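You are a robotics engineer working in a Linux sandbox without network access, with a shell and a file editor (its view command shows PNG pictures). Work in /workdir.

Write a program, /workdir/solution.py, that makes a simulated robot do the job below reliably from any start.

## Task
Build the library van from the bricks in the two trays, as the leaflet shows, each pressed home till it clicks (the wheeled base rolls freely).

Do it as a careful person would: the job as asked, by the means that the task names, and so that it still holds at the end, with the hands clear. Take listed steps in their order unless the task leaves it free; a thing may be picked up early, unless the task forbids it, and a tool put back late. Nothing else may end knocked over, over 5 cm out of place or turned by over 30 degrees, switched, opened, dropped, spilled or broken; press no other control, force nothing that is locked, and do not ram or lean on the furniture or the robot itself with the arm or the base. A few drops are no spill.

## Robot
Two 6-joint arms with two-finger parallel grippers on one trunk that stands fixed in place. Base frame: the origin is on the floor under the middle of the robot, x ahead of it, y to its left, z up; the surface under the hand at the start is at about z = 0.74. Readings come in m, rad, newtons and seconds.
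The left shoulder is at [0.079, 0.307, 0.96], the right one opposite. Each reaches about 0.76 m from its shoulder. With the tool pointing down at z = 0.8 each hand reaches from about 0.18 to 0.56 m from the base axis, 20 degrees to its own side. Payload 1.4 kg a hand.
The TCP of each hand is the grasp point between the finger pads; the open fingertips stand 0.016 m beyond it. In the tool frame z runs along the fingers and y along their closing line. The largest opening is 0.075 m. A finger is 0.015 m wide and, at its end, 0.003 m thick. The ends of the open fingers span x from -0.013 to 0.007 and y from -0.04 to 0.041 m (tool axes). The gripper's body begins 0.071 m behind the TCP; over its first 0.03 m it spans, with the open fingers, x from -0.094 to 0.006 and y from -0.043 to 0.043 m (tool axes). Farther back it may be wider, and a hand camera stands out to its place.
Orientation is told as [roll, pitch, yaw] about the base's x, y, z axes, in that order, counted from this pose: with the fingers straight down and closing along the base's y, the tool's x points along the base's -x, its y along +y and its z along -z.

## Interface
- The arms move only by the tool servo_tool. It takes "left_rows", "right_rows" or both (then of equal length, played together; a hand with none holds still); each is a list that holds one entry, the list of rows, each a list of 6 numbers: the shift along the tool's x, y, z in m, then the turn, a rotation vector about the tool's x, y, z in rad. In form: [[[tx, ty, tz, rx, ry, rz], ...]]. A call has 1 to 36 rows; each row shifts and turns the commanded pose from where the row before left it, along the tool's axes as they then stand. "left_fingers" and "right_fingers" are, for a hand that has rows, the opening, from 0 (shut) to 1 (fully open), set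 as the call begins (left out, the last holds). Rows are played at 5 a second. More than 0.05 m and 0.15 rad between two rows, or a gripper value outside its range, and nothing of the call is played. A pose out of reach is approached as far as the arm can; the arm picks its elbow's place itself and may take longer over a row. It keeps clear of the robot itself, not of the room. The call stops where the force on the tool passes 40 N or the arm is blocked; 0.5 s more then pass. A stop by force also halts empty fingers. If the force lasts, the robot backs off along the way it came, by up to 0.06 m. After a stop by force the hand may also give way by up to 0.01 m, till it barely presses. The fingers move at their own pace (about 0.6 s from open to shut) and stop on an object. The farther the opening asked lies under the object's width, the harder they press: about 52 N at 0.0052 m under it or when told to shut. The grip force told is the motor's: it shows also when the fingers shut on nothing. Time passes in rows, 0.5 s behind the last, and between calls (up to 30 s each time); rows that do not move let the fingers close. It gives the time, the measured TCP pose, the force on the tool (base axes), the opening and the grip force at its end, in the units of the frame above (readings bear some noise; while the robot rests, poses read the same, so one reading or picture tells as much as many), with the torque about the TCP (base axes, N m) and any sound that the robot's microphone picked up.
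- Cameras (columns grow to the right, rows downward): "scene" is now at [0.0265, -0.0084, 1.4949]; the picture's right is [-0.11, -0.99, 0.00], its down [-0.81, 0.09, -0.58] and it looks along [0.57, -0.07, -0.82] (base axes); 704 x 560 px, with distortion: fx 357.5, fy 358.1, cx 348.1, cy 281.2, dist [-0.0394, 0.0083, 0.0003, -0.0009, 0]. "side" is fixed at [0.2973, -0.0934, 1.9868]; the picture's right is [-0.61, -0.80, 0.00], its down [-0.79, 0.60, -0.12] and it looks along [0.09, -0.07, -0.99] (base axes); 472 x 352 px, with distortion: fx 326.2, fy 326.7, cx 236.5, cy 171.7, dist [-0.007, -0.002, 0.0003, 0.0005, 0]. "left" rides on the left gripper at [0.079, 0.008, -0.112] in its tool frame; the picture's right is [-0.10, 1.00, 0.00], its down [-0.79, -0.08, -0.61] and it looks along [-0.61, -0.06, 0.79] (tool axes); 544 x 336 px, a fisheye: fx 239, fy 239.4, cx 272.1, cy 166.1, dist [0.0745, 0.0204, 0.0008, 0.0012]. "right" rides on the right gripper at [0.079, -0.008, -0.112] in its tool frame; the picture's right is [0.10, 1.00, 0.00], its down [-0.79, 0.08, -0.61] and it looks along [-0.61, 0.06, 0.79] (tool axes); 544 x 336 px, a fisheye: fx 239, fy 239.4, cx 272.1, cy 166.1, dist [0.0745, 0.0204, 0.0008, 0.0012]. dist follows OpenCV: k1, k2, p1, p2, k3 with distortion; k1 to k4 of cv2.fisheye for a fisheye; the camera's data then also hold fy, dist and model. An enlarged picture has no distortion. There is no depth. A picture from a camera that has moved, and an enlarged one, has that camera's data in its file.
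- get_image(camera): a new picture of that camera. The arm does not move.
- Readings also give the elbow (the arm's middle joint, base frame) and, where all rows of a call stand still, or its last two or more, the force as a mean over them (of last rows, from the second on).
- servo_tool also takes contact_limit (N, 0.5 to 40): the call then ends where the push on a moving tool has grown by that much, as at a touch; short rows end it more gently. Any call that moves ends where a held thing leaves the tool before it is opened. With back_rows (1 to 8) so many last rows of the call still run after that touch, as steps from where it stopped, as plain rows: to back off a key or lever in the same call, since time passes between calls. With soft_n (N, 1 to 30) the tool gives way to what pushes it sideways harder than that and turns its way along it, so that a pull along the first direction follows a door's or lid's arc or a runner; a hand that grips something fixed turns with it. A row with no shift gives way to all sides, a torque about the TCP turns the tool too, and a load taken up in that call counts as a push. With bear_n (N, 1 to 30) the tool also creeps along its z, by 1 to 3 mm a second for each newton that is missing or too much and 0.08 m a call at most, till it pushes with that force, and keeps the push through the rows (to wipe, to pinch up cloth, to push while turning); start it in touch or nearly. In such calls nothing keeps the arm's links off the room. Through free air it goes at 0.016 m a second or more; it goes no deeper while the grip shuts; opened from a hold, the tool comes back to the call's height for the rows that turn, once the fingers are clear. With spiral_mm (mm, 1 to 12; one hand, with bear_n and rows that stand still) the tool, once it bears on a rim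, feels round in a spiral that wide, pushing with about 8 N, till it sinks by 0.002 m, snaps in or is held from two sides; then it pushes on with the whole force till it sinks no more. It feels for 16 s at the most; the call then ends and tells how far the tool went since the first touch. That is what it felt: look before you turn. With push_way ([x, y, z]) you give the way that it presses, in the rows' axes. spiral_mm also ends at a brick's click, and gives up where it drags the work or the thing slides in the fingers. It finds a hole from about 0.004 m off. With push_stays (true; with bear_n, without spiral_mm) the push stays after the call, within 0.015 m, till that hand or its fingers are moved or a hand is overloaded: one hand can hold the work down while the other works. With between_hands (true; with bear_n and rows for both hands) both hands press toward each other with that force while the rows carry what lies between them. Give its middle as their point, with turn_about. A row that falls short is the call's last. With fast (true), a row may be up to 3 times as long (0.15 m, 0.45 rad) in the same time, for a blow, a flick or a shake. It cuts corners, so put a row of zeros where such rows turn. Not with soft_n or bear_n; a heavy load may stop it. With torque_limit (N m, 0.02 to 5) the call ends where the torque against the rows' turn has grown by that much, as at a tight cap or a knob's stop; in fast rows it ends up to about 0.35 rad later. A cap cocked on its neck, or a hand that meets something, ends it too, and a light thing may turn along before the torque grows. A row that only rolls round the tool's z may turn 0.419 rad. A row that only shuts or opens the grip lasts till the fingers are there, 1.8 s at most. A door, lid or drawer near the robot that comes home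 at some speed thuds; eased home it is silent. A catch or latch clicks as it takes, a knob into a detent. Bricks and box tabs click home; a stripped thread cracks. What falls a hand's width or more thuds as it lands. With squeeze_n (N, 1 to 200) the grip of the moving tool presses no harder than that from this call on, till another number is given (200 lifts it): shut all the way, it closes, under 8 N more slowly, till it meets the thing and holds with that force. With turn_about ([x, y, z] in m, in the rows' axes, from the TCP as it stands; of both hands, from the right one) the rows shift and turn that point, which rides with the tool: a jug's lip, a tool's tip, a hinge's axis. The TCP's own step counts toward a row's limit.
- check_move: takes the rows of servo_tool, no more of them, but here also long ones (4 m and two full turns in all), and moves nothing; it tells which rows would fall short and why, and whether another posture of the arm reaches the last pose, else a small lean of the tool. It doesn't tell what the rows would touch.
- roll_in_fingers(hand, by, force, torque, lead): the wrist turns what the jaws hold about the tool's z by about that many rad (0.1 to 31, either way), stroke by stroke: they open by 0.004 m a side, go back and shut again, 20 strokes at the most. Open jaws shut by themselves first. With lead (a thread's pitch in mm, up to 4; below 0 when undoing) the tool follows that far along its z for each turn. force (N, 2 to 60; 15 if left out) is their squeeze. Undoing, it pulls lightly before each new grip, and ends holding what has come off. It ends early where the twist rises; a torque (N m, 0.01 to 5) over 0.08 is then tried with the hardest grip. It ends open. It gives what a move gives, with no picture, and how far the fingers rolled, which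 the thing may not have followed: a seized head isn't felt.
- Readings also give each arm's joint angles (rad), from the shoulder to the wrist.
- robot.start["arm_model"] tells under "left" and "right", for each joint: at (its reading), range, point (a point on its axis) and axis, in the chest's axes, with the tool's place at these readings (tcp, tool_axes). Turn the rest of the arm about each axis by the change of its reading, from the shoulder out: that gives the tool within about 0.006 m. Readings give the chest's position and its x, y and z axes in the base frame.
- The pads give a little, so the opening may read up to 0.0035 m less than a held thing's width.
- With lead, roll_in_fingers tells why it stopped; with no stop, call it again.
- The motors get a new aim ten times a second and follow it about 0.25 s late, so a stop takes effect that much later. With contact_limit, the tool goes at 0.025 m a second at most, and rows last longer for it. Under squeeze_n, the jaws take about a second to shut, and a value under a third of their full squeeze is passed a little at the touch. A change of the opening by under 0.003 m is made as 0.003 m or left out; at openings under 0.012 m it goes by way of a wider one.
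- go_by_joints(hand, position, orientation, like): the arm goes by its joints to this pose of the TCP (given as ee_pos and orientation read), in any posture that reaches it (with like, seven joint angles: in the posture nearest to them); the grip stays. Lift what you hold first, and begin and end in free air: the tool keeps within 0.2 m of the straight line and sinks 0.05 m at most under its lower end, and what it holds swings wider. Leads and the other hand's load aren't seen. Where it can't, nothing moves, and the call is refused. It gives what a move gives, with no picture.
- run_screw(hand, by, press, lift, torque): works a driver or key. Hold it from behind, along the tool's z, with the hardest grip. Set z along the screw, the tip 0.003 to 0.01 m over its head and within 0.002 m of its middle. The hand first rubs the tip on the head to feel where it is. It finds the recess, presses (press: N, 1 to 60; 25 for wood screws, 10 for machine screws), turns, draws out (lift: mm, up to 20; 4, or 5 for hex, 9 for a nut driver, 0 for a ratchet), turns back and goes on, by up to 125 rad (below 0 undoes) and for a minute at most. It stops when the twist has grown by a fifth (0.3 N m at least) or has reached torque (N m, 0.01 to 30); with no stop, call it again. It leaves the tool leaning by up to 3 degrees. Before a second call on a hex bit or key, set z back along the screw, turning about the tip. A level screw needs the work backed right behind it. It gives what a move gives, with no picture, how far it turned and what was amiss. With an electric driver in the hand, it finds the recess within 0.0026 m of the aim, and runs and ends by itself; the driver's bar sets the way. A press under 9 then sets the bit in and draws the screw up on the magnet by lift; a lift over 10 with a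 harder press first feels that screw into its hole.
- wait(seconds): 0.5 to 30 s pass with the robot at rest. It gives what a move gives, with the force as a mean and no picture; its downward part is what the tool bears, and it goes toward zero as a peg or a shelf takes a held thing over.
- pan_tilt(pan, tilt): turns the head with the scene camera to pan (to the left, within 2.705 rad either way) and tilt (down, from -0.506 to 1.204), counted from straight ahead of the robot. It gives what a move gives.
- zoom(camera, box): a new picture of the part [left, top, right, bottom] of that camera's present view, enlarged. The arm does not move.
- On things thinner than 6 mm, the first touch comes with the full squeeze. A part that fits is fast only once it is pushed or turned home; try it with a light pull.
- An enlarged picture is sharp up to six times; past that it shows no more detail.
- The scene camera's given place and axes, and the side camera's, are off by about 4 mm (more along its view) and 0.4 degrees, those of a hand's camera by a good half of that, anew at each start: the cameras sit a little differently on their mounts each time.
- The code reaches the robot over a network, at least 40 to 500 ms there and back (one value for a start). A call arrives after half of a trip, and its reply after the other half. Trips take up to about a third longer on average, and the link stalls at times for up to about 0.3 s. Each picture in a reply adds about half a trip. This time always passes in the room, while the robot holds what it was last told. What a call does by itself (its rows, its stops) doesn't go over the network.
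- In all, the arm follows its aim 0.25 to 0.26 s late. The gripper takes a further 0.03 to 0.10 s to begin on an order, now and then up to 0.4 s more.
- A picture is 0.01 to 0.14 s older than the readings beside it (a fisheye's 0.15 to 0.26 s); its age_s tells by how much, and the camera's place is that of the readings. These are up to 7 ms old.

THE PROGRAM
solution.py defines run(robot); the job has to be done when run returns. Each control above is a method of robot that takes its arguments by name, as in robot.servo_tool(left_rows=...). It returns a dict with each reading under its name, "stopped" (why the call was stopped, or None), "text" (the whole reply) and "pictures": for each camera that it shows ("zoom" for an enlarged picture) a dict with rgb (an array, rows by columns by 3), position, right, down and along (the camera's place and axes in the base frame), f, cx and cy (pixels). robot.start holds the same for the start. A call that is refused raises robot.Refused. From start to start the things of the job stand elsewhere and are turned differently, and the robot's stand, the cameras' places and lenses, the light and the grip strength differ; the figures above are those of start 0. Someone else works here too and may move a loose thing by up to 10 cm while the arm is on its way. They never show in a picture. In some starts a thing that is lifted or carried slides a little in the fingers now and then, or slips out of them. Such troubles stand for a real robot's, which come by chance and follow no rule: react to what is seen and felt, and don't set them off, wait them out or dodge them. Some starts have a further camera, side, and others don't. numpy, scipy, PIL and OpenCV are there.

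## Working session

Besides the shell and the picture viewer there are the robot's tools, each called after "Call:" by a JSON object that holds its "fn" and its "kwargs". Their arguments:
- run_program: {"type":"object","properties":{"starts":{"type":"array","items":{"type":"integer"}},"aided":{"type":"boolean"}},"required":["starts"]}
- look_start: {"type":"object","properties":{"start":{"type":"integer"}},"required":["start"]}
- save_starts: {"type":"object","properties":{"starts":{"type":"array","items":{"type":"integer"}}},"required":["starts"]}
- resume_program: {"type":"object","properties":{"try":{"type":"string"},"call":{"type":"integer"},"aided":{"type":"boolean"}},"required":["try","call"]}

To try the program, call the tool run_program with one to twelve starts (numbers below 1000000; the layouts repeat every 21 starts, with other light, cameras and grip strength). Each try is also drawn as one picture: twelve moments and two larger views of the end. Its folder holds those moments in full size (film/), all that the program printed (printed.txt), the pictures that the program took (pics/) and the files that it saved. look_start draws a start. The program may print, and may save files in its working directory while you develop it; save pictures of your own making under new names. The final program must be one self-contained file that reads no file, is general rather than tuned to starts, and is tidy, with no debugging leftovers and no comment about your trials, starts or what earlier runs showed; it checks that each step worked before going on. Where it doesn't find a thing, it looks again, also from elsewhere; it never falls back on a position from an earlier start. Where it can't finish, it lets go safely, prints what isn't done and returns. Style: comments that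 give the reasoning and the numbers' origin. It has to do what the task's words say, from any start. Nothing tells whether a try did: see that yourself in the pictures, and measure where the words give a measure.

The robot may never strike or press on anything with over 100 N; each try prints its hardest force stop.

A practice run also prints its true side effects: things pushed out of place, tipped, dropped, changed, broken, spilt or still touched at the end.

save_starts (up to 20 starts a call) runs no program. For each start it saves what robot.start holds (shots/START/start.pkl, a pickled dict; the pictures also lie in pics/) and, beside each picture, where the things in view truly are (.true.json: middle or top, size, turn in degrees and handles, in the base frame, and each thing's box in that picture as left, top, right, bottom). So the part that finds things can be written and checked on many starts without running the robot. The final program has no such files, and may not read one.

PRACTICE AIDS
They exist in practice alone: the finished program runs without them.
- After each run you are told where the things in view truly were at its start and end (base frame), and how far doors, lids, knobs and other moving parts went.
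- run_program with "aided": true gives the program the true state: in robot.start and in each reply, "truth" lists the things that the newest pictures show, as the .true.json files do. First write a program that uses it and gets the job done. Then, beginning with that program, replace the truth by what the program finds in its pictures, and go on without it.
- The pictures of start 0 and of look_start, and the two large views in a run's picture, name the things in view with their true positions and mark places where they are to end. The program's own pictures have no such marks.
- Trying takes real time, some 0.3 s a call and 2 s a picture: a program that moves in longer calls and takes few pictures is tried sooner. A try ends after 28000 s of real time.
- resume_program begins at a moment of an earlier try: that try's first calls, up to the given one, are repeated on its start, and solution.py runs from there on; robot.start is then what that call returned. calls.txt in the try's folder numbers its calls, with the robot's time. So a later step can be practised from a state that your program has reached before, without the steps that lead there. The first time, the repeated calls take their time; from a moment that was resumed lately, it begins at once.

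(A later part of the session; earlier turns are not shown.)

```bash
cd /workdir; cat src/50_plan.py src/60_work.py
```

```text
# ---------------------------------------------------------------------------
# Grips and free ways
# ---------------------------------------------------------------------------

def finger_points():
    sections = finger_sections(0, 1)
    return np.unique(np.vstack([face_points((a[i - 1], a[i], b[i], b[i - 1]), spacing * MM)
                                for a, b, spacing in zip(sections, sections[1:], (3.5, 5, 10, 14))
                                for i in range(4)]).round(5), axis=0)


FINGER_POINTS = finger_points()
HOUSING_POINTS = np.vstack([box_points(box, 0.016) for box in HOUSING])


def gripper_points(opening):
    finger = FINGER_POINTS + (0, opening / 2, 0)
    return np.vstack([finger, finger * (1, -1, 1), HOUSING_POINTS])


class Obstacles:
    """What the gripper must not touch, apart from the level it stands over."""

    def __init__(self, solids):
        self.solids = solids
        self.lows = np.array([hull.min(0) for hull in solids.hulls]).reshape(-1, 3)
        self.highs = np.array([hull.max(0) for hull in solids.hulls]).reshape(-1, 3)

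    def distance(self, points, far=0.03):
        """Each point's distance from the nearest obstacle, up to `far`."""
        nearest = np.full(len(points), far)
        for index in np.flatnonzero(((self.lows < points.max(0) + far) & (self.highs > points.min(0) - far)).all(1)):
            planes = self.solids.planes[index]
            nearest = np.minimum(nearest, (planes[:, :3] @ points.T + planes[:, 3:]).max(0))
        return nearest

    def room(self, tool, opening, level=TABLE):
        """The gripper's clearance. Its far end counts as nearer: a slight tilt moves that most."""
        local = gripper_points(opening)
        points = apply(tool, local)
        allowance = np.clip(-local[:, 2], 0, 0.08) * 0.05
        above = np.where(local[:, 2] < 0, points[:, 2] - level, np.inf)
        return float((np.minimum(self.distance(points), above) - allowance).min())


def pointing(yaw, tilt=0.0, lean=0.0):
    """The tool's axes. At yaw 0 it closes along y and has its camera toward -x;
    tilt swings the fingers toward +x, lean toward +y."""
    return turn((0, 0, yaw)) @ turn((lean, 0, 0)) @ turn((0, -tilt, 0)) @ FINGERS_DOWN


def squared(hold, shape):
    """A part's pose in the tool's axes once the pads have pressed it flat and into their middle."""
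    axis = np.abs(hold[1, :3]).argmax()
    rotation = turn_onto(hold[:3, axis] * np.sign(hold[1, axis]), (0, 1, 0))
    pivot = np.array([0, 0, FINGERTIP - 5 * MM])
    hold = shift(*pivot) @ pose(rotation) @ shift(*-pivot) @ hold
    return shift(y=-apply(hold, shape.middle)[1]) @ hold


class Grip:
    """A way to take a part: the tool's pose in the part's frame, and the width between the pads."""

    def __init__(self, tool, width, cost):
        self.tool, self.width, self.cost = tool, width, cost


def pad_field(kind, axis):
    """Corners of the box whose faces the pads can take when they close along that axis of a part."""
    shape = SHAPES[kind]
    body = np.vstack(shape.bodies.hulls[:1] if kind == "base" else shape.bodies.hulls)
    if kind.startswith("slope"):    # by its toe, or by the high part of its sides
        return np.minimum(body, (1, 1, TOE_HEIGHT) if axis == 0 else (PITCH / 2, 1, 1))
    return body


@functools.lru_cache(maxsize=None)
def grips_for(kind, rest=0, tilts=(0, 15, -15, 25, 35, 45, 50), leans=(0, 10, -10, 18, -18),
              skews=(0, 15, -15, 25, -25), offsets=(0, 8, -8, 16, -16, 24, -24)):
    """Grips on two opposite upright faces, the cheapest first (angles in degrees, offsets in mm)."""
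    shape, grips = SHAPES[kind], []
    lying = shape.set_on(0, shape.rests[rest])
    for quarter in range(0, 360, 15 if kind == "round 1x1" and abs(lying[2, 2]) > 0.9 else 90):
        facing = spin(z=quarter * DEG) @ lying      # now the pads close along y
        if abs(facing[1, 2]) > 0.01:
            continue
        axis = np.abs(facing[1, :2]).argmax()
        field = apply(facing, pad_field(kind, axis))
        (length, width, tall), top, middle = np.ptp(field, axis=0), field[:, 2].max(), field.min(0) + field.max(0)
        facing = shift(*-middle[:2] / 2) @ facing
        for tilt, lean, skew, offset in itertools.product(tilts, leans, skews, offsets):
            cost = abs(tilt) / 30 + abs(lean) / 5 + abs(skew) / 7 + abs(offset) / 15
            cost += 2 * (kind.startswith("slope") and axis == 0)
            tilt, lean, skew, offset = tilt * DEG, lean * DEG, skew * DEG, offset * MM
            span = width / math.cos(skew) + min(length, 0.025) * abs(math.tan(skew))
            span = span * math.cos(lean) + min(tall, 0.015) * abs(math.sin(lean))
            if span > 0.0665 or abs(offset) > max(0, length / 2 - 4.5 * MM) or skew and kind == "round 1x1":
                continue
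            # The tips go 11 mm down a brick's faces, which keeps them 4 mm over the studs
            # that it is set among; beside a plate they go down to what it lies on.
            lowest = FINGER_FRONT * abs(math.sin(tilt)) + (span / 2 + 8 * MM) * abs(math.sin(lean))
            depth = (18 if kind.startswith("window") and not rest else 13 if kind == "base" else 11) * MM
            rise = width / 2 * abs(math.tan(lean))      # of the upper finger over the middle
            height = max(lowest, top - depth - rise)
            if top - height - rise * math.cos(lean) < (6 if lean else 2) * MM:
                continue
            # The pad's middle lies behind the tip, and a little away from the camera.
            under = min(top - height, depth)
            tip = (offset + under * (0.5 * math.tan(tilt) - 0.08),
                   (top - height - min(tall, under) / 2) * math.tan(lean), height)
            tool = inverse(facing) @ pose(pointing(skew, tilt, lean), tip) @ shift(z=-FINGERTIP)
            grips.append(Grip(tool, span, cost))
    return sorted(grips, key=lambda grip: grip.cost)


def upright_grips(kind):
    return grips_for(kind, 0, (0,), (0,), (0,), (0, 2.5, -2.5, 8, -8))


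def rolling_grips(part):
    """The steeply tilted grips from which the tool, tilting the other way, brings the part's top upward."""
    grips = grips_for(part.kind, part.rest, (45, 40, 50, 35, -35, -40, -45), (0,), (0,))
    return [grip for grip in grips if rolled(part, grip, 90)[2, 2] > part.frame[2, 2] + 0.5]


def rolled(part, grip, angle):
    """The part's pose once the tool has swung that far (degrees) about its closing line, past the upright."""
    tool = part.frame @ grip.tool
    return tool @ spin(y=-np.sign(tool[2, 0]) * angle * DEG) @ inverse(grip.tool)


# ---------------------------------------------------------------------------
# Handling single parts
# ---------------------------------------------------------------------------

PARKED = np.array([-0.5, -0.1, 1.62, 1.3, 1.57, 0])     # either arm; clear of the head's view
FIRST_LOOK, LAST_LOOK = 0.055, 0.026    # how far behind its grip the tool stands when it looks
LEAST_ROOM = 2.5 * MM                   # beside a finger: the arm stops within about 1.5 mm


class Bench:
    """The table with what is on it, and the two hands that work there."""

    def __init__(self, robot):
        self.robot = robot
        self.sounds = collections.Counter()     # a brick clicks as it latches, and pops if it comes loose again
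        self.hands = [Hand(robot, name, self.sounds) for name in ("left", "right")]
        self.failures = []                      # (hand, tool's pose) of the grips that have gone wrong
        self.furniture, self.van, self.parts, self.mounted = None, None, [], []

    def obstacles(self, *ignored, loose=True):
        solids = self.furniture.solids
        for part in self.parts:
            if part not in ignored and (loose or part is self.van):
                solids += (part.shape.solids if part is self.van else part.shape.box).moved(part.frame)
        return Obstacles(solids)

    @staticmethod
    def raised(hand, joints, height):
        """Joint angles that hold the tool as these do, but at least that high and, if need be, nearer."""
        tool = hand.tool_at(joints)
        inward = (hand.link.points[0] - tool[:3, 3]) * (1, 1, 0)
        tool = shift(z=max(0, TABLE + height - tool[2, 3])) @ tool
        lifted = hand.joints_for(np.array([shift(*inward * share) @ tool for share in np.arange(0, 0.5, 0.03)]))
        reached = hand.link.slack(lifted) > 0.01
        return lifted[reached.argmax()] if reached.any() else joints - (0, 2 * height, 0, 0, 0, 0)

    @staticmethod
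    def way_room(hand, path, obstacles):
        room, load = np.inf, box_points(hand.held.shape.box.hulls[0], 0.008) if hand.held else None
        for joints in path:
            tool = hand.tool_at(joints)
            room = min(room, obstacles.room(tool, hand.opening if hand.held else FULL_OPENING),
                       tool[2, 3] - FINGERTIP - TABLE)
            if hand.held:
                points = apply(tool @ hand.hold, load)
                room = min(room, obstacles.distance(points).min(), points[:, 2].min() - TABLE)
        return room

    def travel(self, hand, goal, fingers=None):
        """Go to these joint angles by the lowest of a few ways that keeps clear."""
        for other in self.hands:
            if other is not hand and np.abs(goal - PARKED).max() > 0.05:
                self.park(other)
        start, obstacles = hand.joints, self.obstacles(hand.held)
        enough = min(0.018, 0.8 * self.way_room(hand, [start, goal], obstacles))
        routes = [[]] + [[self.raised(hand, start, height), self.raised(hand, goal, height)]
                         for height in (0.09, 0.12, 0.16, 0.2)]
        routes.append([routes[-1][0], np.r_[(start[0] + goal[0]) / 2, PARKED[1:5], (start[5] + goal[5]) / 2],
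                       routes[-1][1]])
        ways = []
        for stations in routes:
            path = joint_path(start, *stations, goal)
            fine = np.linspace(np.array([start] + path[:-1]), np.array(path), 3)[1:].reshape(-1, 6)
            ways.append((self.way_room(hand, fine, obstacles), path))
            if ways[-1][0] >= enough:
                break
        room, path = max(ways, key=lambda way: way[0])
        note("travel", hand=hand.name, route=len(ways), room=room * 1e3)
        hand.follow(path, fingers)

    def park(self, hand):
        if np.abs(hand.joints - PARKED).max() > 0.05:
            if self.furniture is None:
                hand.follow(joint_path(hand.joints, PARKED))
            else:
                self.travel(hand, PARKED)

    def screens(self, hand, target):
        """All that may hide the target from the hand's camera."""
        solids = hand.finger_screens()
        for part in self.parts:
            if part not in (target, hand.held) and np.linalg.norm(part.middle - target.middle) < 0.13:
                solids += part.shape.bodies.moved(part.frame)
        if hand.held:
            solids += hand.held.shape.solids.moved(hand.tool @ hand.hold)
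        return solids

    def locate(self, hand, part, reach):
        """Find a part near its last place in a close-up, and note where it is."""
        rough = len(hand.sightings) < 2     # the hand's errors are still unknown
        reach = max(reach, 0.025 * rough)
        picture = hand.look(apply(part.frame, part.shape.corners), reach)
        screens = self.screens(hand, part)
        guesses = [shift(z=dz) @ turned(part.frame, yaw * DEG)
                   for yaw in ((-8, -4, 0, 4, 8) if reach > 8 * MM else (0,))
                   for dz in ((-0.01, 0, 0.01) if rough else (-0.003, 0, 0.003))]
        spread = [0.01] * 3 + [0.1] * 3 if rough or part.perched else lying_spread(0.005, 0.005, 0.02, 0.1)
        fits = [refine(picture, part.shape, guess, spread, 3 * MM, screens)
                for _, guess in search(picture, part.shape, guesses, reach, screens)[:4]]
        fit = max(fits, key=lambda fit: fit.score, default=Fit(part.frame))
        fit = refine(picture, part.shape, fit.frame, spread, 1.2 * MM, screens)
        if part is not self.van and reach > 8 * MM and fit.score < 0.42:
            # A fair fit scores more; it may have been turned, or lie on another side.
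            for other in self.matches_in(picture, part, part.middle, part.bottom, screens)[:3]:
                fit = max(fit, refine(picture, part.shape, other.frame, spread, 1.2 * MM, screens), key=evidence_of)
        note("locate", hand=hand.name, part=str(part), score=fit.score, miss=inverse(part.frame) @ fit.frame,
             picture=picture, shapes=[(part.shape, fit.frame)], screens=screens)
        if fit.score < (0.18 if part is self.van else 0.25):
            if part is not self.van:
                self.parts.remove(part)
            raise Trouble(f"the {part} is not where it was")
        if np.abs(fit.frame - part.frame)[:3, :3].max() > 0.3:
            part.frame, part.seen_as = fit.frame, None
            raise Rethink(f"the {part} lies otherwise than was thought")
        if part.perched:
            part.frame = fit.frame
            return
        if part.seen_as is None:
            part.seen_as = (self.furniture.settled(part.shape, part.frame), (5 * MM, 5 * MM, 1.0), object())
        part.frame = hand.learn(fit.frame, *part.seen_as)

    def matches_in(self, picture, part, point, height, screens):
        """How the part may lie, on any side, near a point on that level; the likeliest first."""
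        grey = np.full(3, np.percentile(picture.smooth, 80))
        pixel = picture.project(np.r_[point[:2], height + 0.01])[0]
        matches = matches_near(picture, colour_masks(picture.smooth, grey)[part.colour], part.on_each_side(),
                               pixel, 0.025, lambda _: height, screens)
        return sorted((match for match in matches if not match.overlaps(self.van)), key=lambda match: -match.evidence)

    @staticmethod
    def opening_for(tool, width, obstacles):
        """The opening that leaves the fingers most room on both sides, and that room."""
        best = (-1, 0)
        for gap in (7 * MM, 4.5 * MM, 3 * MM):
            opening = min(FULL_OPENING, width + 2 * gap)
            room = obstacles.room(tool, opening)
            if room > 0:
                room = min(room, *(obstacles.room(tool @ shift(z=-back), opening) for back in (0.02, 0.045)))
            best = max(best, (min(room, (opening - width) / 2), opening))
            if room > gap:
                break
        return best[::-1]

    def pick(self, hand, part, grip):
        note("PICK", hand=hand.name, part=str(part), cost=grip.cost, reach=float(hand.link.reach(part.middle)))
        self.travel(hand, hand.joints_for(part.frame @ grip.tool @ shift(z=-FIRST_LOOK)), FULL_OPENING)
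        self.locate(hand, part, 0.015)
        opening, room = self.opening_for(part.frame @ grip.tool, grip.width, self.obstacles(part))
        self.failures.append((hand, part.frame @ grip.tool))
        if room < LEAST_ROOM - MM or hand.slack(part.frame @ grip.tool) < 0.03:
            raise Rethink(f"the {part} has to be taken in another way")
        for attempt in range(6):
            tool = part.frame @ grip.tool
            hand.poise(tool @ shift(z=-LAST_LOOK), tool, opening)
            self.locate(hand, part, 5 * MM)
            miss = twist_of(inverse(part.frame @ grip.tool) @ hand.tool)
            note("  above", miss=pose_of(miss), room=room * 1e3)
            if np.abs(miss[:2]).max() < (1.2 + 0.3 * attempt) * MM:
                break
        # Down along the tool, with the joints that have no part in that left alone.
        tool = part.frame @ grip.tool
        low = apply(tool, (0, 0, FINGERTIP))[2] < part.bottom + 3 * MM
        hand.glide(hand.tool @ shift(z=MM * low - miss[2]), step=0.006, free=not low)
        for attempt in range(4):
            miss = (inverse(tool) @ hand.tool)[:3, 3]
            note("  at grip", miss=inverse(tool) @ hand.tool, force=hand.force)
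            if (np.abs(miss) < np.array([3, 4, 2.5]) * MM + 0.7 * attempt * MM).all():
                break
            hand.glide(tool, step=0.002, free=not low)
        else:
            raise Trouble(f"the {hand.name} hand does not get to the {part}")
        hand.set_fingers(0)
        note("  shut", miss=inverse(tool) @ hand.tool, force=hand.force, opening=hand.opening)
        if hand.opening < NOTHING_HELD:
            raise Trouble(f"the fingers missed the {part}")
        hold, part.seen_as = inverse(hand.tool) @ part.frame, None
        hand.held, hand.hold = part, squared(hold, part.shape)
        up = shift(z=0.03) @ hand.tool
        hand.glide(up if hand.slack(up) > 0.01 else hand.tool @ shift(z=-0.04))
        self.check_hold(hand, hold)
        self.failures.pop()

    @staticmethod
    def fit_held(hand, picture, screens, *other_holds):
        """Search for the part in the fingers. Between the pads it can only slide and tip."""
        shape, tool = hand.held.shape, hand.tool
        middle = apply(hand.hold, shape.middle)
        sight = unit((middle - hand.mount[:3, 3]) * (1, 0, 1))
        tipped = [shift(*middle + sight * depth * MM) @ spin(y=tip * DEG) @ shift(*-middle) @ hand.hold
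                  for depth in (-10, -5, 0, 5, 10) for tip in (-20, -10, 0, 10, 20)]
        guesses = [tool @ hold for hold in (hand.hold, *other_holds)]
        guesses += [match for _, match in search(picture, shape, list(tool @ tipped), 0.012, screens, lying=False)[:4]]
        spread = [0.004] * 3 + [0.06] * 3
        fit = max((refine(picture, shape, guess, spread, 3 * MM, screens) for guess in guesses),
                  key=lambda fit: fit.score)
        return refine(picture, shape, fit.frame, spread, 1.2 * MM, screens)

    def check_hold(self, hand, *other_holds):
        """See how the part sits in the fingers."""
        part, screens = hand.held, hand.finger_screens()
        picture = hand.look(apply(hand.tool @ hand.hold, part.shape.corners), 8 * MM)
        fit = self.fit_held(hand, picture, screens, *other_holds)
        note("hold", score=fit.score, miss=inverse(hand.tool @ hand.hold) @ fit.frame, picture=picture, opening=hand.opening,
             shapes=[(part.shape, fit.frame)], screens=screens, hold=hand.hold, keep=(part.kind, hand.tool))
        if fit.score < 0.2:
            raise Trouble(f"the {part} does not sit in the fingers as it should")
        hand.hold, hand.hold_score = inverse(hand.tool) @ fit.frame, fit.score

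    def put_down(self, hand, frame):
        part = hand.held
        note("PUT", hand=hand.name, part=str(part), at=frame)
        tool = frame @ inverse(hand.hold)
        above = shift(z=0.025) @ tool
        self.travel(hand, hand.joints_for(above if hand.slack(above) > 0 else tool @ shift(z=-0.035)))
        with contextlib.suppress(Trouble):      # what can't be made out is set down by feel
            self.check_hold(hand)
        tool = frame @ inverse(hand.hold)
        # The aim lies 3 mm under the surface, as the height is only known that well.
        hand.glide(shift(z=-3 * MM) @ tool, step=0.005, free=False)
        note("  down", miss=inverse(tool) @ hand.tool, force=hand.force)
        part.frame = self.furniture.settled(part.shape, hand.tool @ hand.hold)
        self.let_go(hand, self.opening_for(hand.tool, hand.opening, self.obstacles(part))[0])
        self.locate(hand, part, 9 * MM)

    @staticmethod
    def let_go(hand, opening):
        hand.held = None
        hand.set_fingers(opening)
        hand.glide(hand.tool @ shift(z=-0.045))
```

```bash
cd /workdir; cat src/70_fetch.py src/90_run.py
```

```text
# ---------------------------------------------------------------------------
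# Moving parts to where they are needed
# ---------------------------------------------------------------------------

HANDY_REACH = 0.35      # from its shoulder, an arm is steadiest about here
# Half length and width of the patch kept free for the van: room to roll, and for the fingers.
SITE = np.array([0.105, 0.07])


def ease(hand, tools):
    """Slack (rad) left at these poses and on the way back from them; under 0 they won't do."""
    return np.minimum(hand.slack(tools) - 0.06, hand.slack(tools @ shift(z=-FIRST_LOOK)) - 0.02)


class Porter(Bench):
    """Plans which hand takes a part by which grip, and where it sets it down."""

    def __init__(self, robot):
        super().__init__(robot)
        self.builder = None     # the hand that mounts the parts
        self.site = None        # where the van is to stand

    def times_failed(self, hand, tools):
        """For each of these poses, how many grips within 20 mm and 12 degrees of it have gone wrong."""
        return sum((np.abs(tools - tool) < pose(np.full((3, 3), 0.2), [0.02] * 3) + MM).all((1, 2))
                   for other, tool in self.failures if other is hand) + np.zeros(len(tools))

    def ways_to_take(self, part, hands, grips, obstacles):
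        """(cost, hand, grip) of the ways that are in reach and have room, the best first."""
        tools = part.frame @ np.array([grip.tool for grip in grips])
        ways = [(grip.cost + 0.06 / (slack + 0.04) + 4 * failed, hand, grip) for hand in hands
                for grip, slack, failed in zip(grips, ease(hand, tools), self.times_failed(hand, tools)) if slack > 0]
        for cost, hand, grip in sorted(ways, key=lambda way: way[0])[:250]:
            room = self.opening_for(part.frame @ grip.tool, grip.width, obstacles)[1]
            if room > LEAST_ROOM:
                yield cost + max(0, 1 - room / (5 * MM)) * 3, hand, grip

    def on_site(self, points, margin=0.0):
        site = self.van.frame if self.van_stands_well() else self.site
        return (np.abs(apply(inverse(site), points)[..., :2]) < SITE + margin).all(-1)

    def free_places(self, part, obstacles, shunned=None, lying=None):
        """Poses on the table or in a tray with room around them, and what each costs.

        The part lies on the same side as now, or as in the given pose.
        """
        lying = part.shape.set_on(0, part.shape.rests[part.rest] if lying is None else lying)
        lying = shift(*-apply(lying, part.shape.middle)[:2]) @ lying
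        spots = np.array([(x, y, TABLE + 9 * MM) for x in np.arange(self.furniture.front + 0.035, 0.6, 0.015)
                          for y in np.arange(-0.42, 0.421, 0.015)])
        radius = np.linalg.norm(apply(lying, part.shape.corners)[:, :2], axis=1).max()
        spare = np.minimum(obstacles.distance(spots, 0.08), spots[:, 0] - self.furniture.front - 0.01) - radius
        fit = (spare > 5 * MM) & ~self.on_site(spots, radius - 3 * MM)
        if shunned is not None:
            fit &= np.linalg.norm(spots[:, None, :2] - shunned[:, :2], axis=2).min(1) > 0.06 + radius
        spots, spare = spots[fit], spare[fit]
        costs = (np.abs(self.builder.link.reach(spots) - HANDY_REACH) / 0.07) ** 2 - np.minimum(spare, 0.025) / 0.012
        costs += np.linalg.norm(spots - part.middle, axis=1) / 0.4
        yaws = np.array([spin(z=yaw * DEG) for yaw in range(0, 360, 15)]) @ lying
        places = np.array([shift(x, y, self.furniture.level((x, y))) for x, y, _ in spots]).reshape(-1, 1, 4, 4) @ yaws
        return places.reshape(-1, 4, 4), np.repeat(costs, len(yaws))

    def places_for_builder(self, part, grips, obstacles):
        """The free places from which the builder reaches the part with one of these grips."""
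        places, costs = self.free_places(part, obstacles)
        slack = np.max([ease(self.builder, places @ grip.tool) for grip in grips[:8]], 0)
        fit = slack > 0.02
        return places[fit], costs[fit] + 0.06 / (slack[fit] + 0.02)

    def plan_carry(self, part, ways, places, costs, obstacles, grips_after=None):
        """The best (hand, grip, place) that has room at the place, also for one of the grips after."""
        plans = []
        for cost, hand, grip in ways:
            tool = inverse(squared(inverse(grip.tool), part.shape))
            slack = ease(hand, places @ tool)
            totals = np.where(slack > 0, cost + costs + 0.03 / (np.abs(slack) + 0.02), np.inf)
            plans += [(totals[i], hand, grip, places[i], tool) for i in np.argsort(totals)[:25] if slack[i] > 0]
        for _, hand, grip, place, tool in sorted(plans, key=lambda plan: plan[0])[:150]:
            if self.opening_for(place @ tool, grip.width, obstacles)[1] < LEAST_ROOM + MM:
                continue
            there = Part(part.colour, part.kind, place)
            if grips_after is None or any(self.ways_to_take(there, [self.builder], grips_after, obstacles)):
                return hand, grip, place
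        return None

    def some_ways(self, part, obstacles):
        """A choice of ways to take a part, with each hand that can."""
        grips = grips_for(part.kind, part.rest)
        return [way for hand in self.hands
                for way in itertools.islice(self.ways_to_take(part, [hand], grips, obstacles), 30)]

    def carry(self, part, plan):
        hand, grip, place = plan
        self.pick(hand, part, grip)
        if hand.slack(place @ inverse(hand.hold)) > 0.02:
            self.put_down(hand, place)
        else:
            self.set_aside(hand)

    def set_aside(self, hand, grips_after=None):
        """Set the held part down wherever its hold allows, best where the builder can take it anew."""
        part, obstacles = hand.held, self.obstacles(hand.held)
        way = [(0, hand, Grip(inverse(hand.hold), hand.opening, 0))]
        plan = grips_after and self.plan_carry(part, way, *self.places_for_builder(part, grips_after, obstacles),
                                               obstacles, grips_after)
        plan = plan or self.plan_carry(part, way, *self.free_places(part, obstacles), obstacles)
        if not plan:
            raise Trouble(f"there is no room to set the {part} down")
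        self.put_down(hand, plan[2])

    def in_the_way(self, part, tools, width):
        """The other loose parts that the gripper would come near at these poses."""
        return [other for other in self.parts if other not in (part, self.van)
                and any(self.opening_for(tool, width, Obstacles(other.shape.box.moved(other.frame)))[1]
                        < LEAST_ROOM + 1.5 * MM for tool in tools)]

    def clear_away(self, part, shunned, depth=0):
        """Move a part to some place that is off the site and away from these points."""
        obstacles = self.obstacles(part)
        plan = self.plan_carry(part, self.some_ways(part, obstacles),
                               *self.free_places(part, obstacles, shunned), obstacles)
        if plan:
            return self.carry(part, plan)
        if depth < 2:
            for _, _, grip in self.some_ways(part, self.obstacles(part, loose=False))[:1]:
                for other in self.in_the_way(part, [part.frame @ grip.tool], grip.width)[:1]:
                    return self.clear_away(other, np.vstack([shunned, part.middle]), depth + 1)
        raise Trouble(f"the {part} cannot be moved out of the way")

    def bring(self, part, targets, grips_after=None):
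        """One move that gets a part to one of its targets, or makes that easier.

        targets(obstacles) gives places and their costs.
        """
        obstacles = self.obstacles(part)
        ways = self.some_ways(part, obstacles)
        plan = self.plan_carry(part, ways, *targets(obstacles), obstacles, grips_after)
        if plan:
            return self.carry(part, plan)
        # Would it work without the other loose parts? Then one of them has to go.
        fixed = self.obstacles(part, loose=False)
        plan = self.plan_carry(part, self.some_ways(part, fixed), *targets(fixed), fixed, grips_after)
        if plan:
            _, grip, place = plan
            near = [other for other in self.parts if other not in (part, self.van)
                    and np.linalg.norm((other.frame - place)[:2, 3]) < 0.1]
            near.sort(key=lambda other: np.linalg.norm((other.frame - place)[:2, 3]))
            for other in (near if ways else self.in_the_way(part, [part.frame @ grip.tool], grip.width))[:1]:
                return self.clear_away(other, np.array([part.middle, place[:3, 3]]))
        # Else halfway: to where a hand can take it from straight above.
        plan = self.plan_carry(part, ways, *self.free_places(part, obstacles, part.middle[None]), obstacles)
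        if plan:
            return self.carry(part, plan)
        raise Trouble(f"no hand can take the {part}")

    def turn_over(self, part):
        """One move toward standing a fallen part upright.

        The table lets the tool tilt by about 45 degrees either way, which rolls the
        part nearly onto its next side; it drops the rest of the way as it is let go.
        """
        obstacles, grips = self.obstacles(part), rolling_grips(part)
        ways = list(itertools.islice(self.ways_to_take(part, self.hands, grips, obstacles), 30))
        for angle, way in itertools.product((90, 84, 78), sorted(ways, key=lambda way: way[0])):
            lying = part.shape.set_on(TABLE, rolled(part, way[2], angle))
            if Obstacles(Solids()).room(lying @ way[2].tool, way[2].width + 0.014) > LEAST_ROOM + MM:
                plan = self.plan_carry(part, [way], *self.free_places(part, obstacles, lying=lying), obstacles)
                if plan:
                    return self.carry(part, plan)
        return self.bring(part, lambda obstacles: self.places_for_builder(part, grips, obstacles), grips)

    def choose_site(self):
        """Pick the builder and the van's place.

        The van stands across that arm's reach. The arm comes down on an arc, and
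        so pushes sideways on the wheels, where they do not roll.
        """
        furniture, fixed, sites = self.furniture, Obstacles(self.furniture.solids), []
        loose = np.array([part.middle for part in self.parts if part is not self.van]).reshape(-1, 3)
        outline = box_points(box_corners((-0.08, -0.047, 5 * MM), (0.08, 0.047, 6 * MM)), 0.01)
        for hand, x, y in itertools.product(self.hands, np.arange(0.28, 0.52, 0.01), np.arange(-0.2, 0.201, 0.01)):
            shoulder = hand.link.points[0]
            reach = hand.link.reach(np.array([x, y, 0]))
            self.site = flat(x, y, TABLE, math.atan2(y - shoulder[1], x - shoulder[0]) + math.pi / 2)
            points = apply(self.site, outline)
            if (not 0.3 < reach < 0.47 or furniture.level((x, y)) > TABLE
                    or points[:, 0].min() < furniture.front + 0.02 or fixed.distance(points).min() < 5 * MM):
                continue
            # Parts on the site or out of this hand's reach cost a move each, and
            # the middle is needed for handing parts over.
            moves = self.on_site(loose, 0.015).sum() + 0.5 * (hand.link.reach(loose) > 0.48).sum()
            cost = ((reach - HANDY_REACH) / 0.04) ** 2 + 0.6 * moves - y * np.sign(shoulder[1]) / 0.03
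            sites.append((cost, hand, self.site))
        if not sites:
            raise Trouble("there is no room for the van")
        _, self.builder, self.site = min(sites, key=lambda site: site[0])
        note("SITE", hand=self.builder.name, site=self.site, reach=float(self.builder.link.reach(self.site[:3, 3])))

    def van_stands_well(self):
        """Once it is built on, the van is only carried back if it has gone far, and still fits in the gripper."""
        miss, leeway = inverse(self.site) @ self.van.frame, 2.5 if self.mounted else 1
        return (np.abs([miss[0, 3] / 0.03, miss[1, 3] / 0.02, miss[1, 0] / math.sin(9 * DEG)]).max() < leeway
                or self.van.shape.high[2] > 0.102)

    def prepare_site(self):
        """One move toward having the van alone on its site; False if it is there already."""
        for part in sorted(self.parts, key=lambda part: np.linalg.norm(part.middle - self.site[:3, 3])):
            if part is not self.van and self.on_site(apply(part.frame, part.shape.corners), -8 * MM).any():
                self.clear_away(part, self.site[None, :3, 3])
                return True
        if self.van_stands_well():
            return False
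        self.bring(self.van, lambda _: (np.array([self.site, self.site @ spin(z=math.pi)]), np.zeros(2)))
        return True


# ---------------------------------------------------------------------------
# The job
# ---------------------------------------------------------------------------

class Job(Builder):
    """Follows the leaflet, and starts over from what it sees whenever a step goes wrong."""

    def open_slots(self):
        """What is still to be mounted, in order: from the rear, and from the builder's side.

        So each part has its neighbours on one side or in one corner only.
        """
        side = 0 if self.builder is None else apply(inverse(self.van.frame), self.builder.link.points[0])[1]
        return [slot for step in LEAFLET for slot in sorted(step, key=lambda slot: (slot.u, -side * slot.v))
                if slot not in self.mounted]

    def missing(self):
        """Models of the parts that are still needed and have not been found."""
        counts = collections.Counter((slot.colour, slot.kind) for slot in self.open_slots())
        counts.subtract((part.colour, part.kind) for part in self.parts)
        return [Part(*name) for name in counts.elements()]

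    def parts_for(self, slot):
        return [part for part in self.parts if (part.colour, part.kind) == (slot.colour, slot.kind)]

    def survey(self):
        """Find the van and all loose parts with the scene camera."""
        for hand in self.hands:
            self.park(hand)
        self.robot.pan_tilt(pan=0, tilt=1.0)
        if self.furniture is None:
            self.furniture = Furniture(self.robot.get_image(camera="scene")["pictures"]["scene"])
        tiles = [self.robot.zoom(camera="scene", box=[x, y, x + 190, y + 151])["pictures"]["zoom"]
                 for x in (20, 180, 340, 500) for y in (150, 270)]
        view = Overview(Picture(stitch(tiles)), self.furniture)
        vans = view.find([Part("black", "base", shape=self.van and self.van.shape)])
        if not vans:
            raise Trouble("the van is not to be seen")
        # What lies on the van can't be told from it in this view.
        self.van, self.parts = vans[0], vans + [part for part in self.parts if part.perched]
        self.parts += view.find(self.missing())
        note("SURVEY", missing=[str(p) for p in self.missing()], lying=[str(p) for p in self.parts if p.rest],
             picture=view.picture, shapes=[(part.shape, part.frame) for part in self.parts])

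    def look_from_above(self, hand, spot):
        """Hold the camera 0.3 m over a spot, best on its far side, where the head does not see."""
        views = [(yaw, pose(pointing(yaw * DEG, tilt * DEG), (*spot, TABLE)) @ shift(x=-0.03, z=-0.2))
                 for yaw in range(0, 360, 30) for tilt in (0, 25, -25)]
        _, tool = max(views, key=lambda view: min(hand.slack(view[1]), 0.15) - abs(view[0] - 180) / 3000)
        self.travel(hand, hand.joints_for(tool), FULL_OPENING)

    def search_table(self):
        """Look for what is missing with the hands' cameras: around the van first, then all over the table."""
        for hand in sorted(self.hands, key=lambda hand: hand is not self.builder):
            side = np.sign(hand.link.points[0, 1])
            for spot in [self.van.middle[:2]] + [(x, side * y) for y in (0.12, 0.4) for x in (0.36, 0.56)]:
                self.look_from_above(hand, spot)
                if len(hand.sightings) < 2:
                    self.locate(hand, self.van, 0.025)
                view = Overview(hand.look(np.array([(*spot, TABLE)]), 0.2), self.furniture, self.parts)
                self.parts += view.find(self.missing())
                note("SEARCH", missing=[str(p) for p in self.missing()], picture=view.picture,
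                     shapes=[(part.shape, part.frame) for part in self.parts])
                if not self.missing():
                    return

    def seek_on_van(self, hand, part):
        """See whether a part that has slipped out over the van has come to lie on it."""
        van = self.van
        if van.shape.box.distance(apply(inverse(van.frame), [(*part.middle[:2], TABLE + 0.02)]))[0] > 0.01:
            return
        self.locate(hand, van, 0.012)
        picture = hand.look(np.array([part.middle]), 0.07)
        screens = hand.finger_screens()
        matches = [match for height in np.unique(van.shape.studs[:, 2].round(4)) + van.frame[2, 3] + TOUCH
                   for match in self.matches_in(picture, part, part.middle, height, screens)]
        best = max(matches, key=lambda match: match.evidence, default=None)
        note("SEEK", evidence=[round(m.evidence) for m in matches[:12]], picture=picture,
             shapes=[(best.shape, best.frame)] if best else [])
        if best and best.evidence > 15:
            self.parts.append(best)

    def recover(self):
        """Get the hands empty and clear of the table."""
        for hand in self.hands:
            part = hand.held
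            if part and hand.opening > NOTHING_HELD:
                hand.glide(shift(z=0.03) @ hand.tool)
                self.set_aside(hand)
            elif part:
                part.frame = hand.tool @ hand.hold
                self.let_go(hand, 0.03)
                if part is not self.van:
                    self.parts.remove(part)
                    hand.set_fingers(FULL_OPENING)
                    self.seek_on_van(hand, part)
            elif hand.tool[2, 3] < TABLE + 0.2:
                self.let_go(hand, hand.opening + 0.01)

    def listen(self):
        """A part under strain can pop out of its latch some 15 s later, so the last ones get time for that."""
        self.park(self.builder)
        self.builder.read(self.robot.wait(seconds=30))
        if self.owed:
            self.latched, self.owed = (0, 0), 0
        return self.unlatched() <= 0

    def step(self):
        """The next move; True once there is nothing more to do."""
        if self.builder is None:
            for hand in self.hands:
                hand.find_own_fingers()
            self.choose_site()
        if self.prepare_site():
            return False
        if self.unlatched() > 0:
            self.latch()
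            return False
        if not self.open_slots():
            return self.listen()
        slot = self.open_slots()[0]
        if not self.parts_for(slot):
            self.search_table()
        if not self.parts_for(slot):
            raise Trouble(f"no {slot.colour} {slot.kind} is to be seen")
        self.advance(slot, self.parts_for(slot))
        return False

    def work(self):
        troubles, moves, known, done = 0, 0, self.van is not None, False
        while not done and troubles < 6 and moves < (30 if self.open_slots() else 6):
            checkpoint(self)
            mounted, moves = len(self.mounted), moves + 1
            try:
                if not known:
                    self.recover()
                    self.survey()
                    known = True
                done = self.step()
            except Trouble as trouble:
                note("TROUBLE", what=str(trouble))
                if not isinstance(trouble, Rethink) or any(hand.held for hand in self.hands):
                    troubles, known = troubles + 1, False
            if len(self.mounted) > mounted:
                troubles = moves = 0
        for hand in self.hands:
            self.park(hand)
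        for slot in self.open_slots():
            print(f"Not done: the {slot}.")


def run(robot):
    Job(robot).work()
```

```bash
cd /workdir; cat src/80_mount.py
```

```text
# ---------------------------------------------------------------------------
# Mounting
# ---------------------------------------------------------------------------

HOVER = 4 * MM          # over the studs' tops, while the part is lined up
TOUCH = 3.8 * MM        # a part's height over its seat where it meets the studs
CATCH = 0.4 * MM        # how far off a part may be and still find the studs
CLUTCH = 3.0            # N that it takes for each stud
HARDEST = 33.0          # N; at 40 the arm stops by itself


class Aim:
    """Where to set a part, given that the pictures may be a little off and where it has missed.

    The pictures err most along the camera's view, which is the tool's x: parts
    that sit on their studs read 0.25 mm off that way on average.
    """

    def __init__(self, view):
        steps = np.arange(-1.5, 1.51, 0.1) * MM
        self.errors = np.array(list(itertools.product(steps, steps)))
        along, across = self.errors @ view + 0.25 * MM, self.errors @ (view[1], -view[0])
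        spread = (along / (0.3 * MM)) ** 2 + (across / (0.15 * MM)) ** 2
        self.weights = (1 + spread / 4) ** -3
        self.update()

    def catches(self, spots):
        distance = np.linalg.norm(spots[..., None, :] - self.errors, axis=-1)
        return 1 / (1 + np.exp(np.minimum((distance - CATCH) / (0.07 * MM), 50)))

    def update(self):
        chances = self.catches(self.errors) @ self.weights
        self.spot, self.best = self.errors[chances.argmax()], chances.max()

    def promise(self, spot):
        """The chance at this spot as a share of the best chance."""
        return self.catches(spot) @ self.weights / self.best

    def missed(self, spot):
        self.weights = self.weights * (1 - 0.85 * self.catches(spot))
        self.update()


class Builder(Porter):
    """Sets the parts on the van."""

    def __init__(self, robot):
        super().__init__(robot)
        self.latched = (0, 0)   # how many of the mounted parts had clicked when so many pops had been heard
        self.owed = 0           # clicks that no pressing has brought about so far

    def room_to_mount(self, slot, tool, width):
        """Room for the gripper, with the tool at this pose in the slot's frame."""
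        tool = self.van.frame @ slot.frame @ tool
        if self.builder.slack(tool) < 0.08:
            return -1.0
        obstacles = Obstacles(self.van.shape.solids.moved(self.van.frame))
        # Beside a plate the tips are level with its seat; it is enough that it gets halfway there.
        lowest = 2 * MM * slot.kind.startswith("plate")
        return min(obstacles.room(tool @ shift(z=-back), opening)
                   for back in (lowest, 0.015) for opening in (width, min(FULL_OPENING, width + 6 * MM)))

    def grips_to_mount(self, slot):
        """The grips with which a part can go into its slot."""
        grips = []
        for grip in upright_grips(slot.kind):
            room = self.room_to_mount(slot, grip.tool, grip.width)
            if room > 1.2 * MM:
                cost = grip.cost + max(0, 4 - room / MM)
                grips += [Grip(symmetry @ grip.tool, grip.width, cost) for symmetry in symmetries(slot.kind)]
        return sorted(grips, key=lambda grip: grip.cost)

    def hold_will_do(self, slot, hold):
        """Whether the part can go in as it is held."""
        room = self.room_to_mount(slot, inverse(hold), self.builder.opening + MM)
        return room > 0.5 * MM and -hold[2, 2] > math.cos(8 * DEG)

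    def merit(self, slot, hold):
        """Room counts first, up to 4 mm; then the joints' slack."""
        room = self.room_to_mount(slot, inverse(hold), self.builder.opening + MM)
        return min(room / MM, 4) + self.builder.slack(self.van.frame @ slot.frame @ inverse(hold))

    def free_side(self, slot):
        """The way (slot's axes) that leads away from the part's neighbours; nil if it has none."""
        neighbours = self.van.shape.bodies.moved(inverse(slot.frame))
        points = box_points(SHAPES[slot.kind].box.hulls[0], 4 * MM)
        points = points[points[:, 2] > 2 * MM]
        ways = np.array([(x, y, 0) for x in (-1, 0, 1) for y in (-1, 0, 1)])
        blocked = np.array([neighbours.distance(points + 1.5 * MM * way).min() < 0 for way in ways])
        return unit(-ways[blocked].sum(0))

    def measure(self, slot):
        """The held part's pose in its slot's frame, from one picture that shows both."""
        hand, van, shape = self.builder, self.van, SHAPES[slot.kind]
        around = apply(van.frame @ slot.frame, box_corners((-0.03, -0.03, 0), (0.03, 0.03, 0)))
        picture = hand.look(np.vstack([apply(hand.tool @ hand.hold, shape.corners), around]), 4 * MM)
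        fingers = hand.finger_screens()
        screens = fingers + van.shape.bodies.moved(shift(z=-2 * MM) @ van.frame)
        part = refine(picture, shape, hand.tool @ hand.hold, [0.002] * 3 + [0.008] * 3, 1.2 * MM, screens)
        if part.score < 0.7 * hand.hold_score:      # it may have slid in the fingers
            part = max(part, self.fit_held(hand, picture, screens), key=lambda fit: fit.score)
        screens = fingers + shape.solids.moved(part.frame)
        level = flat(*van.frame[:3, 3], yaw_of(van.frame))
        spread = [0.004] * 3 + [0.008, 0.008, 0.03]
        # A stud's inner rim can be taken for its outer one, and a press bends the arm by
        # some millimetres, so the fit starts from several places.
        guesses = [van.frame] + [part.frame @ shift(z=-height) @ inverse(slot.frame) for height in (0, TOUCH)]
        guesses += [match for _, match in search(
            picture, van.shape, [shift(z=z * MM) @ van.frame for z in (-1.5, 0, 1.5)], 6 * MM, screens, 0.6 * MM)]
        fit = max((refine(picture, van.shape, guess, spread, 1.5 * MM, screens, level) for guess in guesses),
                  key=lambda fit: fit.score)
        fit = refine(picture, van.shape, fit.frame, spread, 0.8 * MM, screens, level)
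        seen = inverse(fit.frame @ slot.frame) @ part.frame
        note("measure", seen=seen, scores=np.array([part.score, fit.score]), van=inverse(van.frame) @ fit.frame,
             force=hand.force, picture=picture, shapes=[(shape, part.frame), (van.shape, fit.frame)],
             screens=[fingers, screens], keep=(slot.kind, len(self.mounted), slot.frame, hand.tool, hand.opening))
        if part.score < 0.18 or fit.score < 0.12:
            raise Trouble(f"the {hand.held} or the van is not where it was")
        hand.hold, hand.hold_score = inverse(hand.tool) @ part.frame, part.score
        van.frame, van.seen_as = fit.frame, None
        return seen

    def rates(self, slot, joints):
        """How each joint shifts and turns the held part, in the slot's axes."""
        hand, axes = self.builder, (self.van.frame @ slot.frame)[:3, :3]
        rates = hand.link.jacobian(hand.true_joints(joints), hand.hold[:3, 3])
        return np.vstack([axes.T @ rates[:3], axes.T @ rates[3:]])

    def come_down(self, slot, away):
        """Bring the part to just over its slot, with the wrist drawn back from the neighbours.

        Gives the ways in which the wrist's joints are to come on from there.
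        """
        hand, van = self.builder, self.van
        lean = spin(*np.cross((0, 0, 1), away) * 0.3 * DEG)     # its top must not meet a neighbour first
        height = van.shape.high[2] - slot.frame[2, 3] + 9 * MM
        for attempt in range(4):
            landing = hand.joints_for(van.frame @ slot.frame @ shift(z=TOUCH) @ lean @ inverse(hand.hold))
            rates, ways = self.rates(slot, landing), np.zeros(6)
            ways[WRIST] = np.where(away @ rates[:3, WRIST] > 0, -1, 1)
            goal = landing - ways * RUN_UP
            goal[SHOULDER] += (HOVER + STUD_HEIGHT - TOUCH) / rates[2, SHOULDER]
            low = hand.tool_at(goal)
            high = shift(z=max(height - HOVER - STUD_HEIGHT, 0.012)) @ low
            if attempt and np.linalg.norm((hand.tool - high)[:2, 3]) < (1 + 0.5 * attempt) * MM:
                break
            hand.poise(high, low)
            self.measure(slot)
        hand.glide(shift(z=low[2, 3] - hand.tool[2, 3]) @ hand.tool, step=0.005)
        return ways

    def line_up(self, slot, ways, aim):
        """Shift the part with the wrist until the shoulder alone would set it on its studs.

        The wrist's joints are the finest, as they are nearest. Each stops up to half
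        a millimetre off by chance, so those that are off go back and come again.
        Gives the spot where it will land and its height, or None if it has to come down anew.
        """
        hand = self.builder
        lever = np.linalg.norm(SHAPES[slot.kind].high[:2] - PITCH / 2 + SIDE_GAP)    # of its farthest studs
        for attempt in range(25):
            seen, rates = twist_of(self.measure(slot)), self.rates(slot, hand.joints)
            drop = rates[:, SHOULDER] / rates[2, SHOULDER]
            landing, rates = seen - drop * (seen[2] - TOUCH), rates - np.outer(drop, rates[2])
            miss, askew = landing - np.r_[aim.spot, 0, 0, 0, 0], abs(landing[5]) * lever > (0.16 + 0.005 * attempt) * MM
            note("  land at", at=pose_of(landing), promise=float(aim.promise(landing[:2])))
            if not askew and aim.promise(landing[:2]) > 0.85 - 0.015 * attempt:
                return landing[:2], seen[2]
            moving, wanted = (WRIST, [0, 1, 5]) if askew else (WRIST[:2], [0, 1])
            change = np.zeros(6)
            change[moving] = -np.linalg.solve(rates[np.ix_(wanted, moving)], miss[wanted])
            if np.linalg.norm((landing + rates @ change)[3:5]) > 1.5 * DEG or seen[2] < STUD_HEIGHT + 1.2 * MM:
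                return None
            shifts = np.abs(change) * np.linalg.norm(rates[:2], axis=0)
            again = (ways != 0) if askew else shifts >= min(0.15 * MM, shifts.max())
            hand.settle(hand.joints + change, ways * again)
        return None

    def sink(self, slot, height):
        """Set the held part down and press; whether it has gone over its studs.

        A part that has found them yields to about 2.4 mm over its seat and then
        drops; one that has missed them stays at about 4 mm. Small parts can read
        a millimetre low, so only the drop counts while there is force to spare.
        """
        hand, least, clicks = self.builder, CLUTCH * len(studs_under(slot)) + 3, self.sounds["click"]
        hand.touch(hand.hold[:3, 3], height - 3 * MM)
        for force in hand.presses(hand.hold[:3, 3], sorted({min(least * more, HARDEST) for more in (1, 1.5, 2.2)})):
            height = self.measure(slot)[2, 3]
            if height < 1.2 * MM or height > 3.3 * MM or self.sounds["click"] > clicks:
                break
        hand.relax()
        return height < (2.8 if force == HARDEST else 1.8) * MM or self.sounds["click"] > clicks and not self.owed

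    def pressing_places(self, slot):
        """(pose in the van's frame, opening) for the fingertips on a part's free studs.

        First over the middle of the studs that hold it, then toward their corners.
        """
        hand, van, places = self.builder, self.van, []
        studs = apply(inverse(slot.frame), van.shape.studs)
        studs = studs[SHAPES[slot.kind].box.distance(studs) < 0]
        studs = studs[studs[:, 2] > 2 * MM] + (0, 0, STUD_HEIGHT)
        obstacles = Obstacles(van.shape.solids)
        middles = {tuple(((a + b) / 2).round(4)) for a in studs for b in studs}
        for middle, yaw, apart in itertools.product(middles, range(0, 360, 90), (PITCH, 0)):
            axes = pose(pointing(yaw * DEG), middle)
            # A tip lies across one stud, or bridges the gap between two.
            tips = [apply(inverse(axes), studs)[:, :2] - (0, side * apart / 2) for side in (-1, 1)]
            tips = [near[(np.abs(near) < (9 * MM, MM)).all(1), 0] for near in tips]
            tool, opening = slot.frame @ axes @ shift(z=-FINGERTIP), max(0, apart - FINGER[0, 1])
            if (all(len(near) and abs(near.mean()) < MM for near in tips) and hand.slack(van.frame @ tool) > 0.08
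                    and obstacles.room(tool @ shift(z=-3 * MM), opening, 0) > 2 * MM):
                roll = abs(hand.joints_for(van.frame @ tool)[5] - hand.joints[5])
                places.append((np.array(middle[:2]), (roll + (apart == 0)) * MM, tool, opening))
        holding = studs_under(slot)[:, :2]
        targets = [holding.mean(0)] + [0.4 * holding.mean(0) + 0.6 * holding[(holding @ way).argmax()]
                                       for way in ((1, 0.9), (-1, -0.9), (1, -0.9), (-1, 0.9))]
        chosen = [np.argmin([np.linalg.norm(middle - target) + cost for middle, cost, *_ in places])
                  for target in targets if places]
        return [places[index][2:] for index in dict.fromkeys(chosen)]

    def unlatched(self):
        return len(self.mounted) - self.sounds["click"] + self.sounds["pop"] - self.owed

    def press_on(self, slot, tool, opening):
        """Press with the fingertips, harder and harder until nothing is left unlatched."""
        hand, van = self.builder, self.van
        note("FINISH", slot=str(slot), at=inverse(slot.frame) @ tool, opening=opening)
        self.travel(hand, hand.joints_for(van.frame @ tool @ shift(z=-0.022)), opening)
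        for attempt in range(4):
            self.locate(hand, van, 6 * MM)
            miss = (inverse(van.frame @ tool) @ hand.tool)[:3, 3]
            note("  over", miss=miss * 1e3)
            if miss[2] > -0.016 and np.abs(miss[:2]).max() < (1.2 + 0.4 * attempt) * MM:
                break
            hand.poise(van.frame @ tool @ shift(z=-0.009), van.frame @ tool)
        hand.glide(van.frame @ tool, step=0.004, free=False)
        hand.touch((0, 0, FINGERTIP), 0)
        # Behind an axle, more than this would tip the van up.
        hardest = HARDEST if abs(tool[0, 3]) < AXLE else 24
        least = min(CLUTCH * len(studs_under(slot)) + 3, hardest - 4)
        for _ in hand.presses((0, 0, FINGERTIP), (least, (least + hardest) / 2, hardest)):
            if self.unlatched() <= 0:
                break
        hand.relax()
        hand.glide(hand.tool @ shift(z=-0.022))

    def latch(self):
        """Press on the parts that may be unlatched, the newest first, until each has clicked.

        A part that is held is mostly a little tilted and goes down without
        latching. Under the fingertips it is free to lie flat.
        """
        for attempt, index in itertools.product(range(5), reversed(range(len(self.mounted)))):
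            count, pops = self.latched
            if self.unlatched() > 0 and (index >= count or self.sounds["pop"] > pops):
                for tool, opening in self.pressing_places(self.mounted[index])[attempt:attempt + 1]:
                    self.press_on(self.mounted[index], tool, opening)
        note("LATCHED", left=self.unlatched())
        self.latched, self.owed = (len(self.mounted), self.sounds["pop"]), self.owed + self.unlatched()

    def mount(self, slot):
        hand, van, part = self.builder, self.van, self.builder.held
        note("MOUNT", slot=str(slot))
        above = van.frame @ slot.frame @ shift(z=van.shape.high[2] - slot.frame[2, 3] + 0.025)
        self.travel(hand, hand.joints_for(above @ inverse(hand.hold)))
        self.check_hold(hand)
        self.locate(hand, van, 0.012)
        away, aim, ways = self.free_side(slot), Aim(unit(hand.hold[0, :2])), None
        owed, clicks = self.owed, self.sounds["click"]
        for _ in range(14):
            if ways is None:
                if not self.hold_will_do(slot, hand.hold):
                    raise Trouble(f"the {part} has slid too far in the fingers")
                ways = self.come_down(slot, away)
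            lined_up = self.line_up(slot, ways, aim)
            if lined_up is None:
                hand.glide(shift(z=van.shape.high[2] - slot.frame[2, 3] + 3 * MM) @ hand.tool)
                ways = None
                continue
            spot, height = lined_up
            if self.sink(slot, height):
                break
            note("MISSED", spot=spot * 1e3)
            aim.missed(spot)
            hand.follow(joint_path(hand.joints, hand.joints + np.eye(6)[SHOULDER] * (HOVER + MM)
                                   / self.rates(slot, hand.joints)[2, SHOULDER]))
        else:
            raise Trouble(f"the {part} does not find its studs")
        note("SEATED", seen=self.measure(slot), spot=spot * 1e3, view=hand.hold[0, :2])
        self.parts.remove(part)
        self.mounted.append(slot)
        without, van.shape = van.shape, van.shape.joined(part.shape, slot.frame)
        self.let_go(hand, hand.opening + 8 * MM)
        self.locate(hand, van, 8 * MM)
        self.latch()
        if self.owed > owed and self.sounds["click"] == clicks:
            # It has not clicked at all, so it only lies there and has to go on anew.
            part.frame, van.shape, self.owed = van.frame @ slot.frame, without, self.owed - 1
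            self.parts.append(part)
            self.mounted.pop()
            self.latched = (len(self.mounted), self.sounds["pop"])

    def advance(self, slot, parts):
        """One move toward having the slot filled with one of these parts."""
        hand, grips = self.builder, self.grips_to_mount(slot)
        if not grips:
            raise Trouble(f"the place of the {slot} is out of reach")
        for part in parts:
            if part.rest:
                return self.turn_over(part)
        ways = [(*way, part) for part in parts
                for way in itertools.islice(self.ways_to_take(part, [hand], grips, self.obstacles(part)), 4)]
        if not ways:
            part = min(parts, key=lambda part: min(hand.link.reach(part.middle) for hand in self.hands))
            return self.bring(part, lambda obstacles: self.places_for_builder(part, grips, obstacles), grips)
        _, _, grip, part = min(ways, key=lambda way: way[0])
        self.pick(hand, part, grip)
        # The part's frame is turned to suit the slot, as far as that leaves the part as it is.
        holds = [hold for hold in hand.hold @ symmetries(slot.kind) if self.hold_will_do(slot, hold)]
        if not holds:
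            return self.set_aside(hand, grips)
        hand.hold = max(holds, key=lambda hold: self.merit(slot, hold))
        return self.mount(slot)
```

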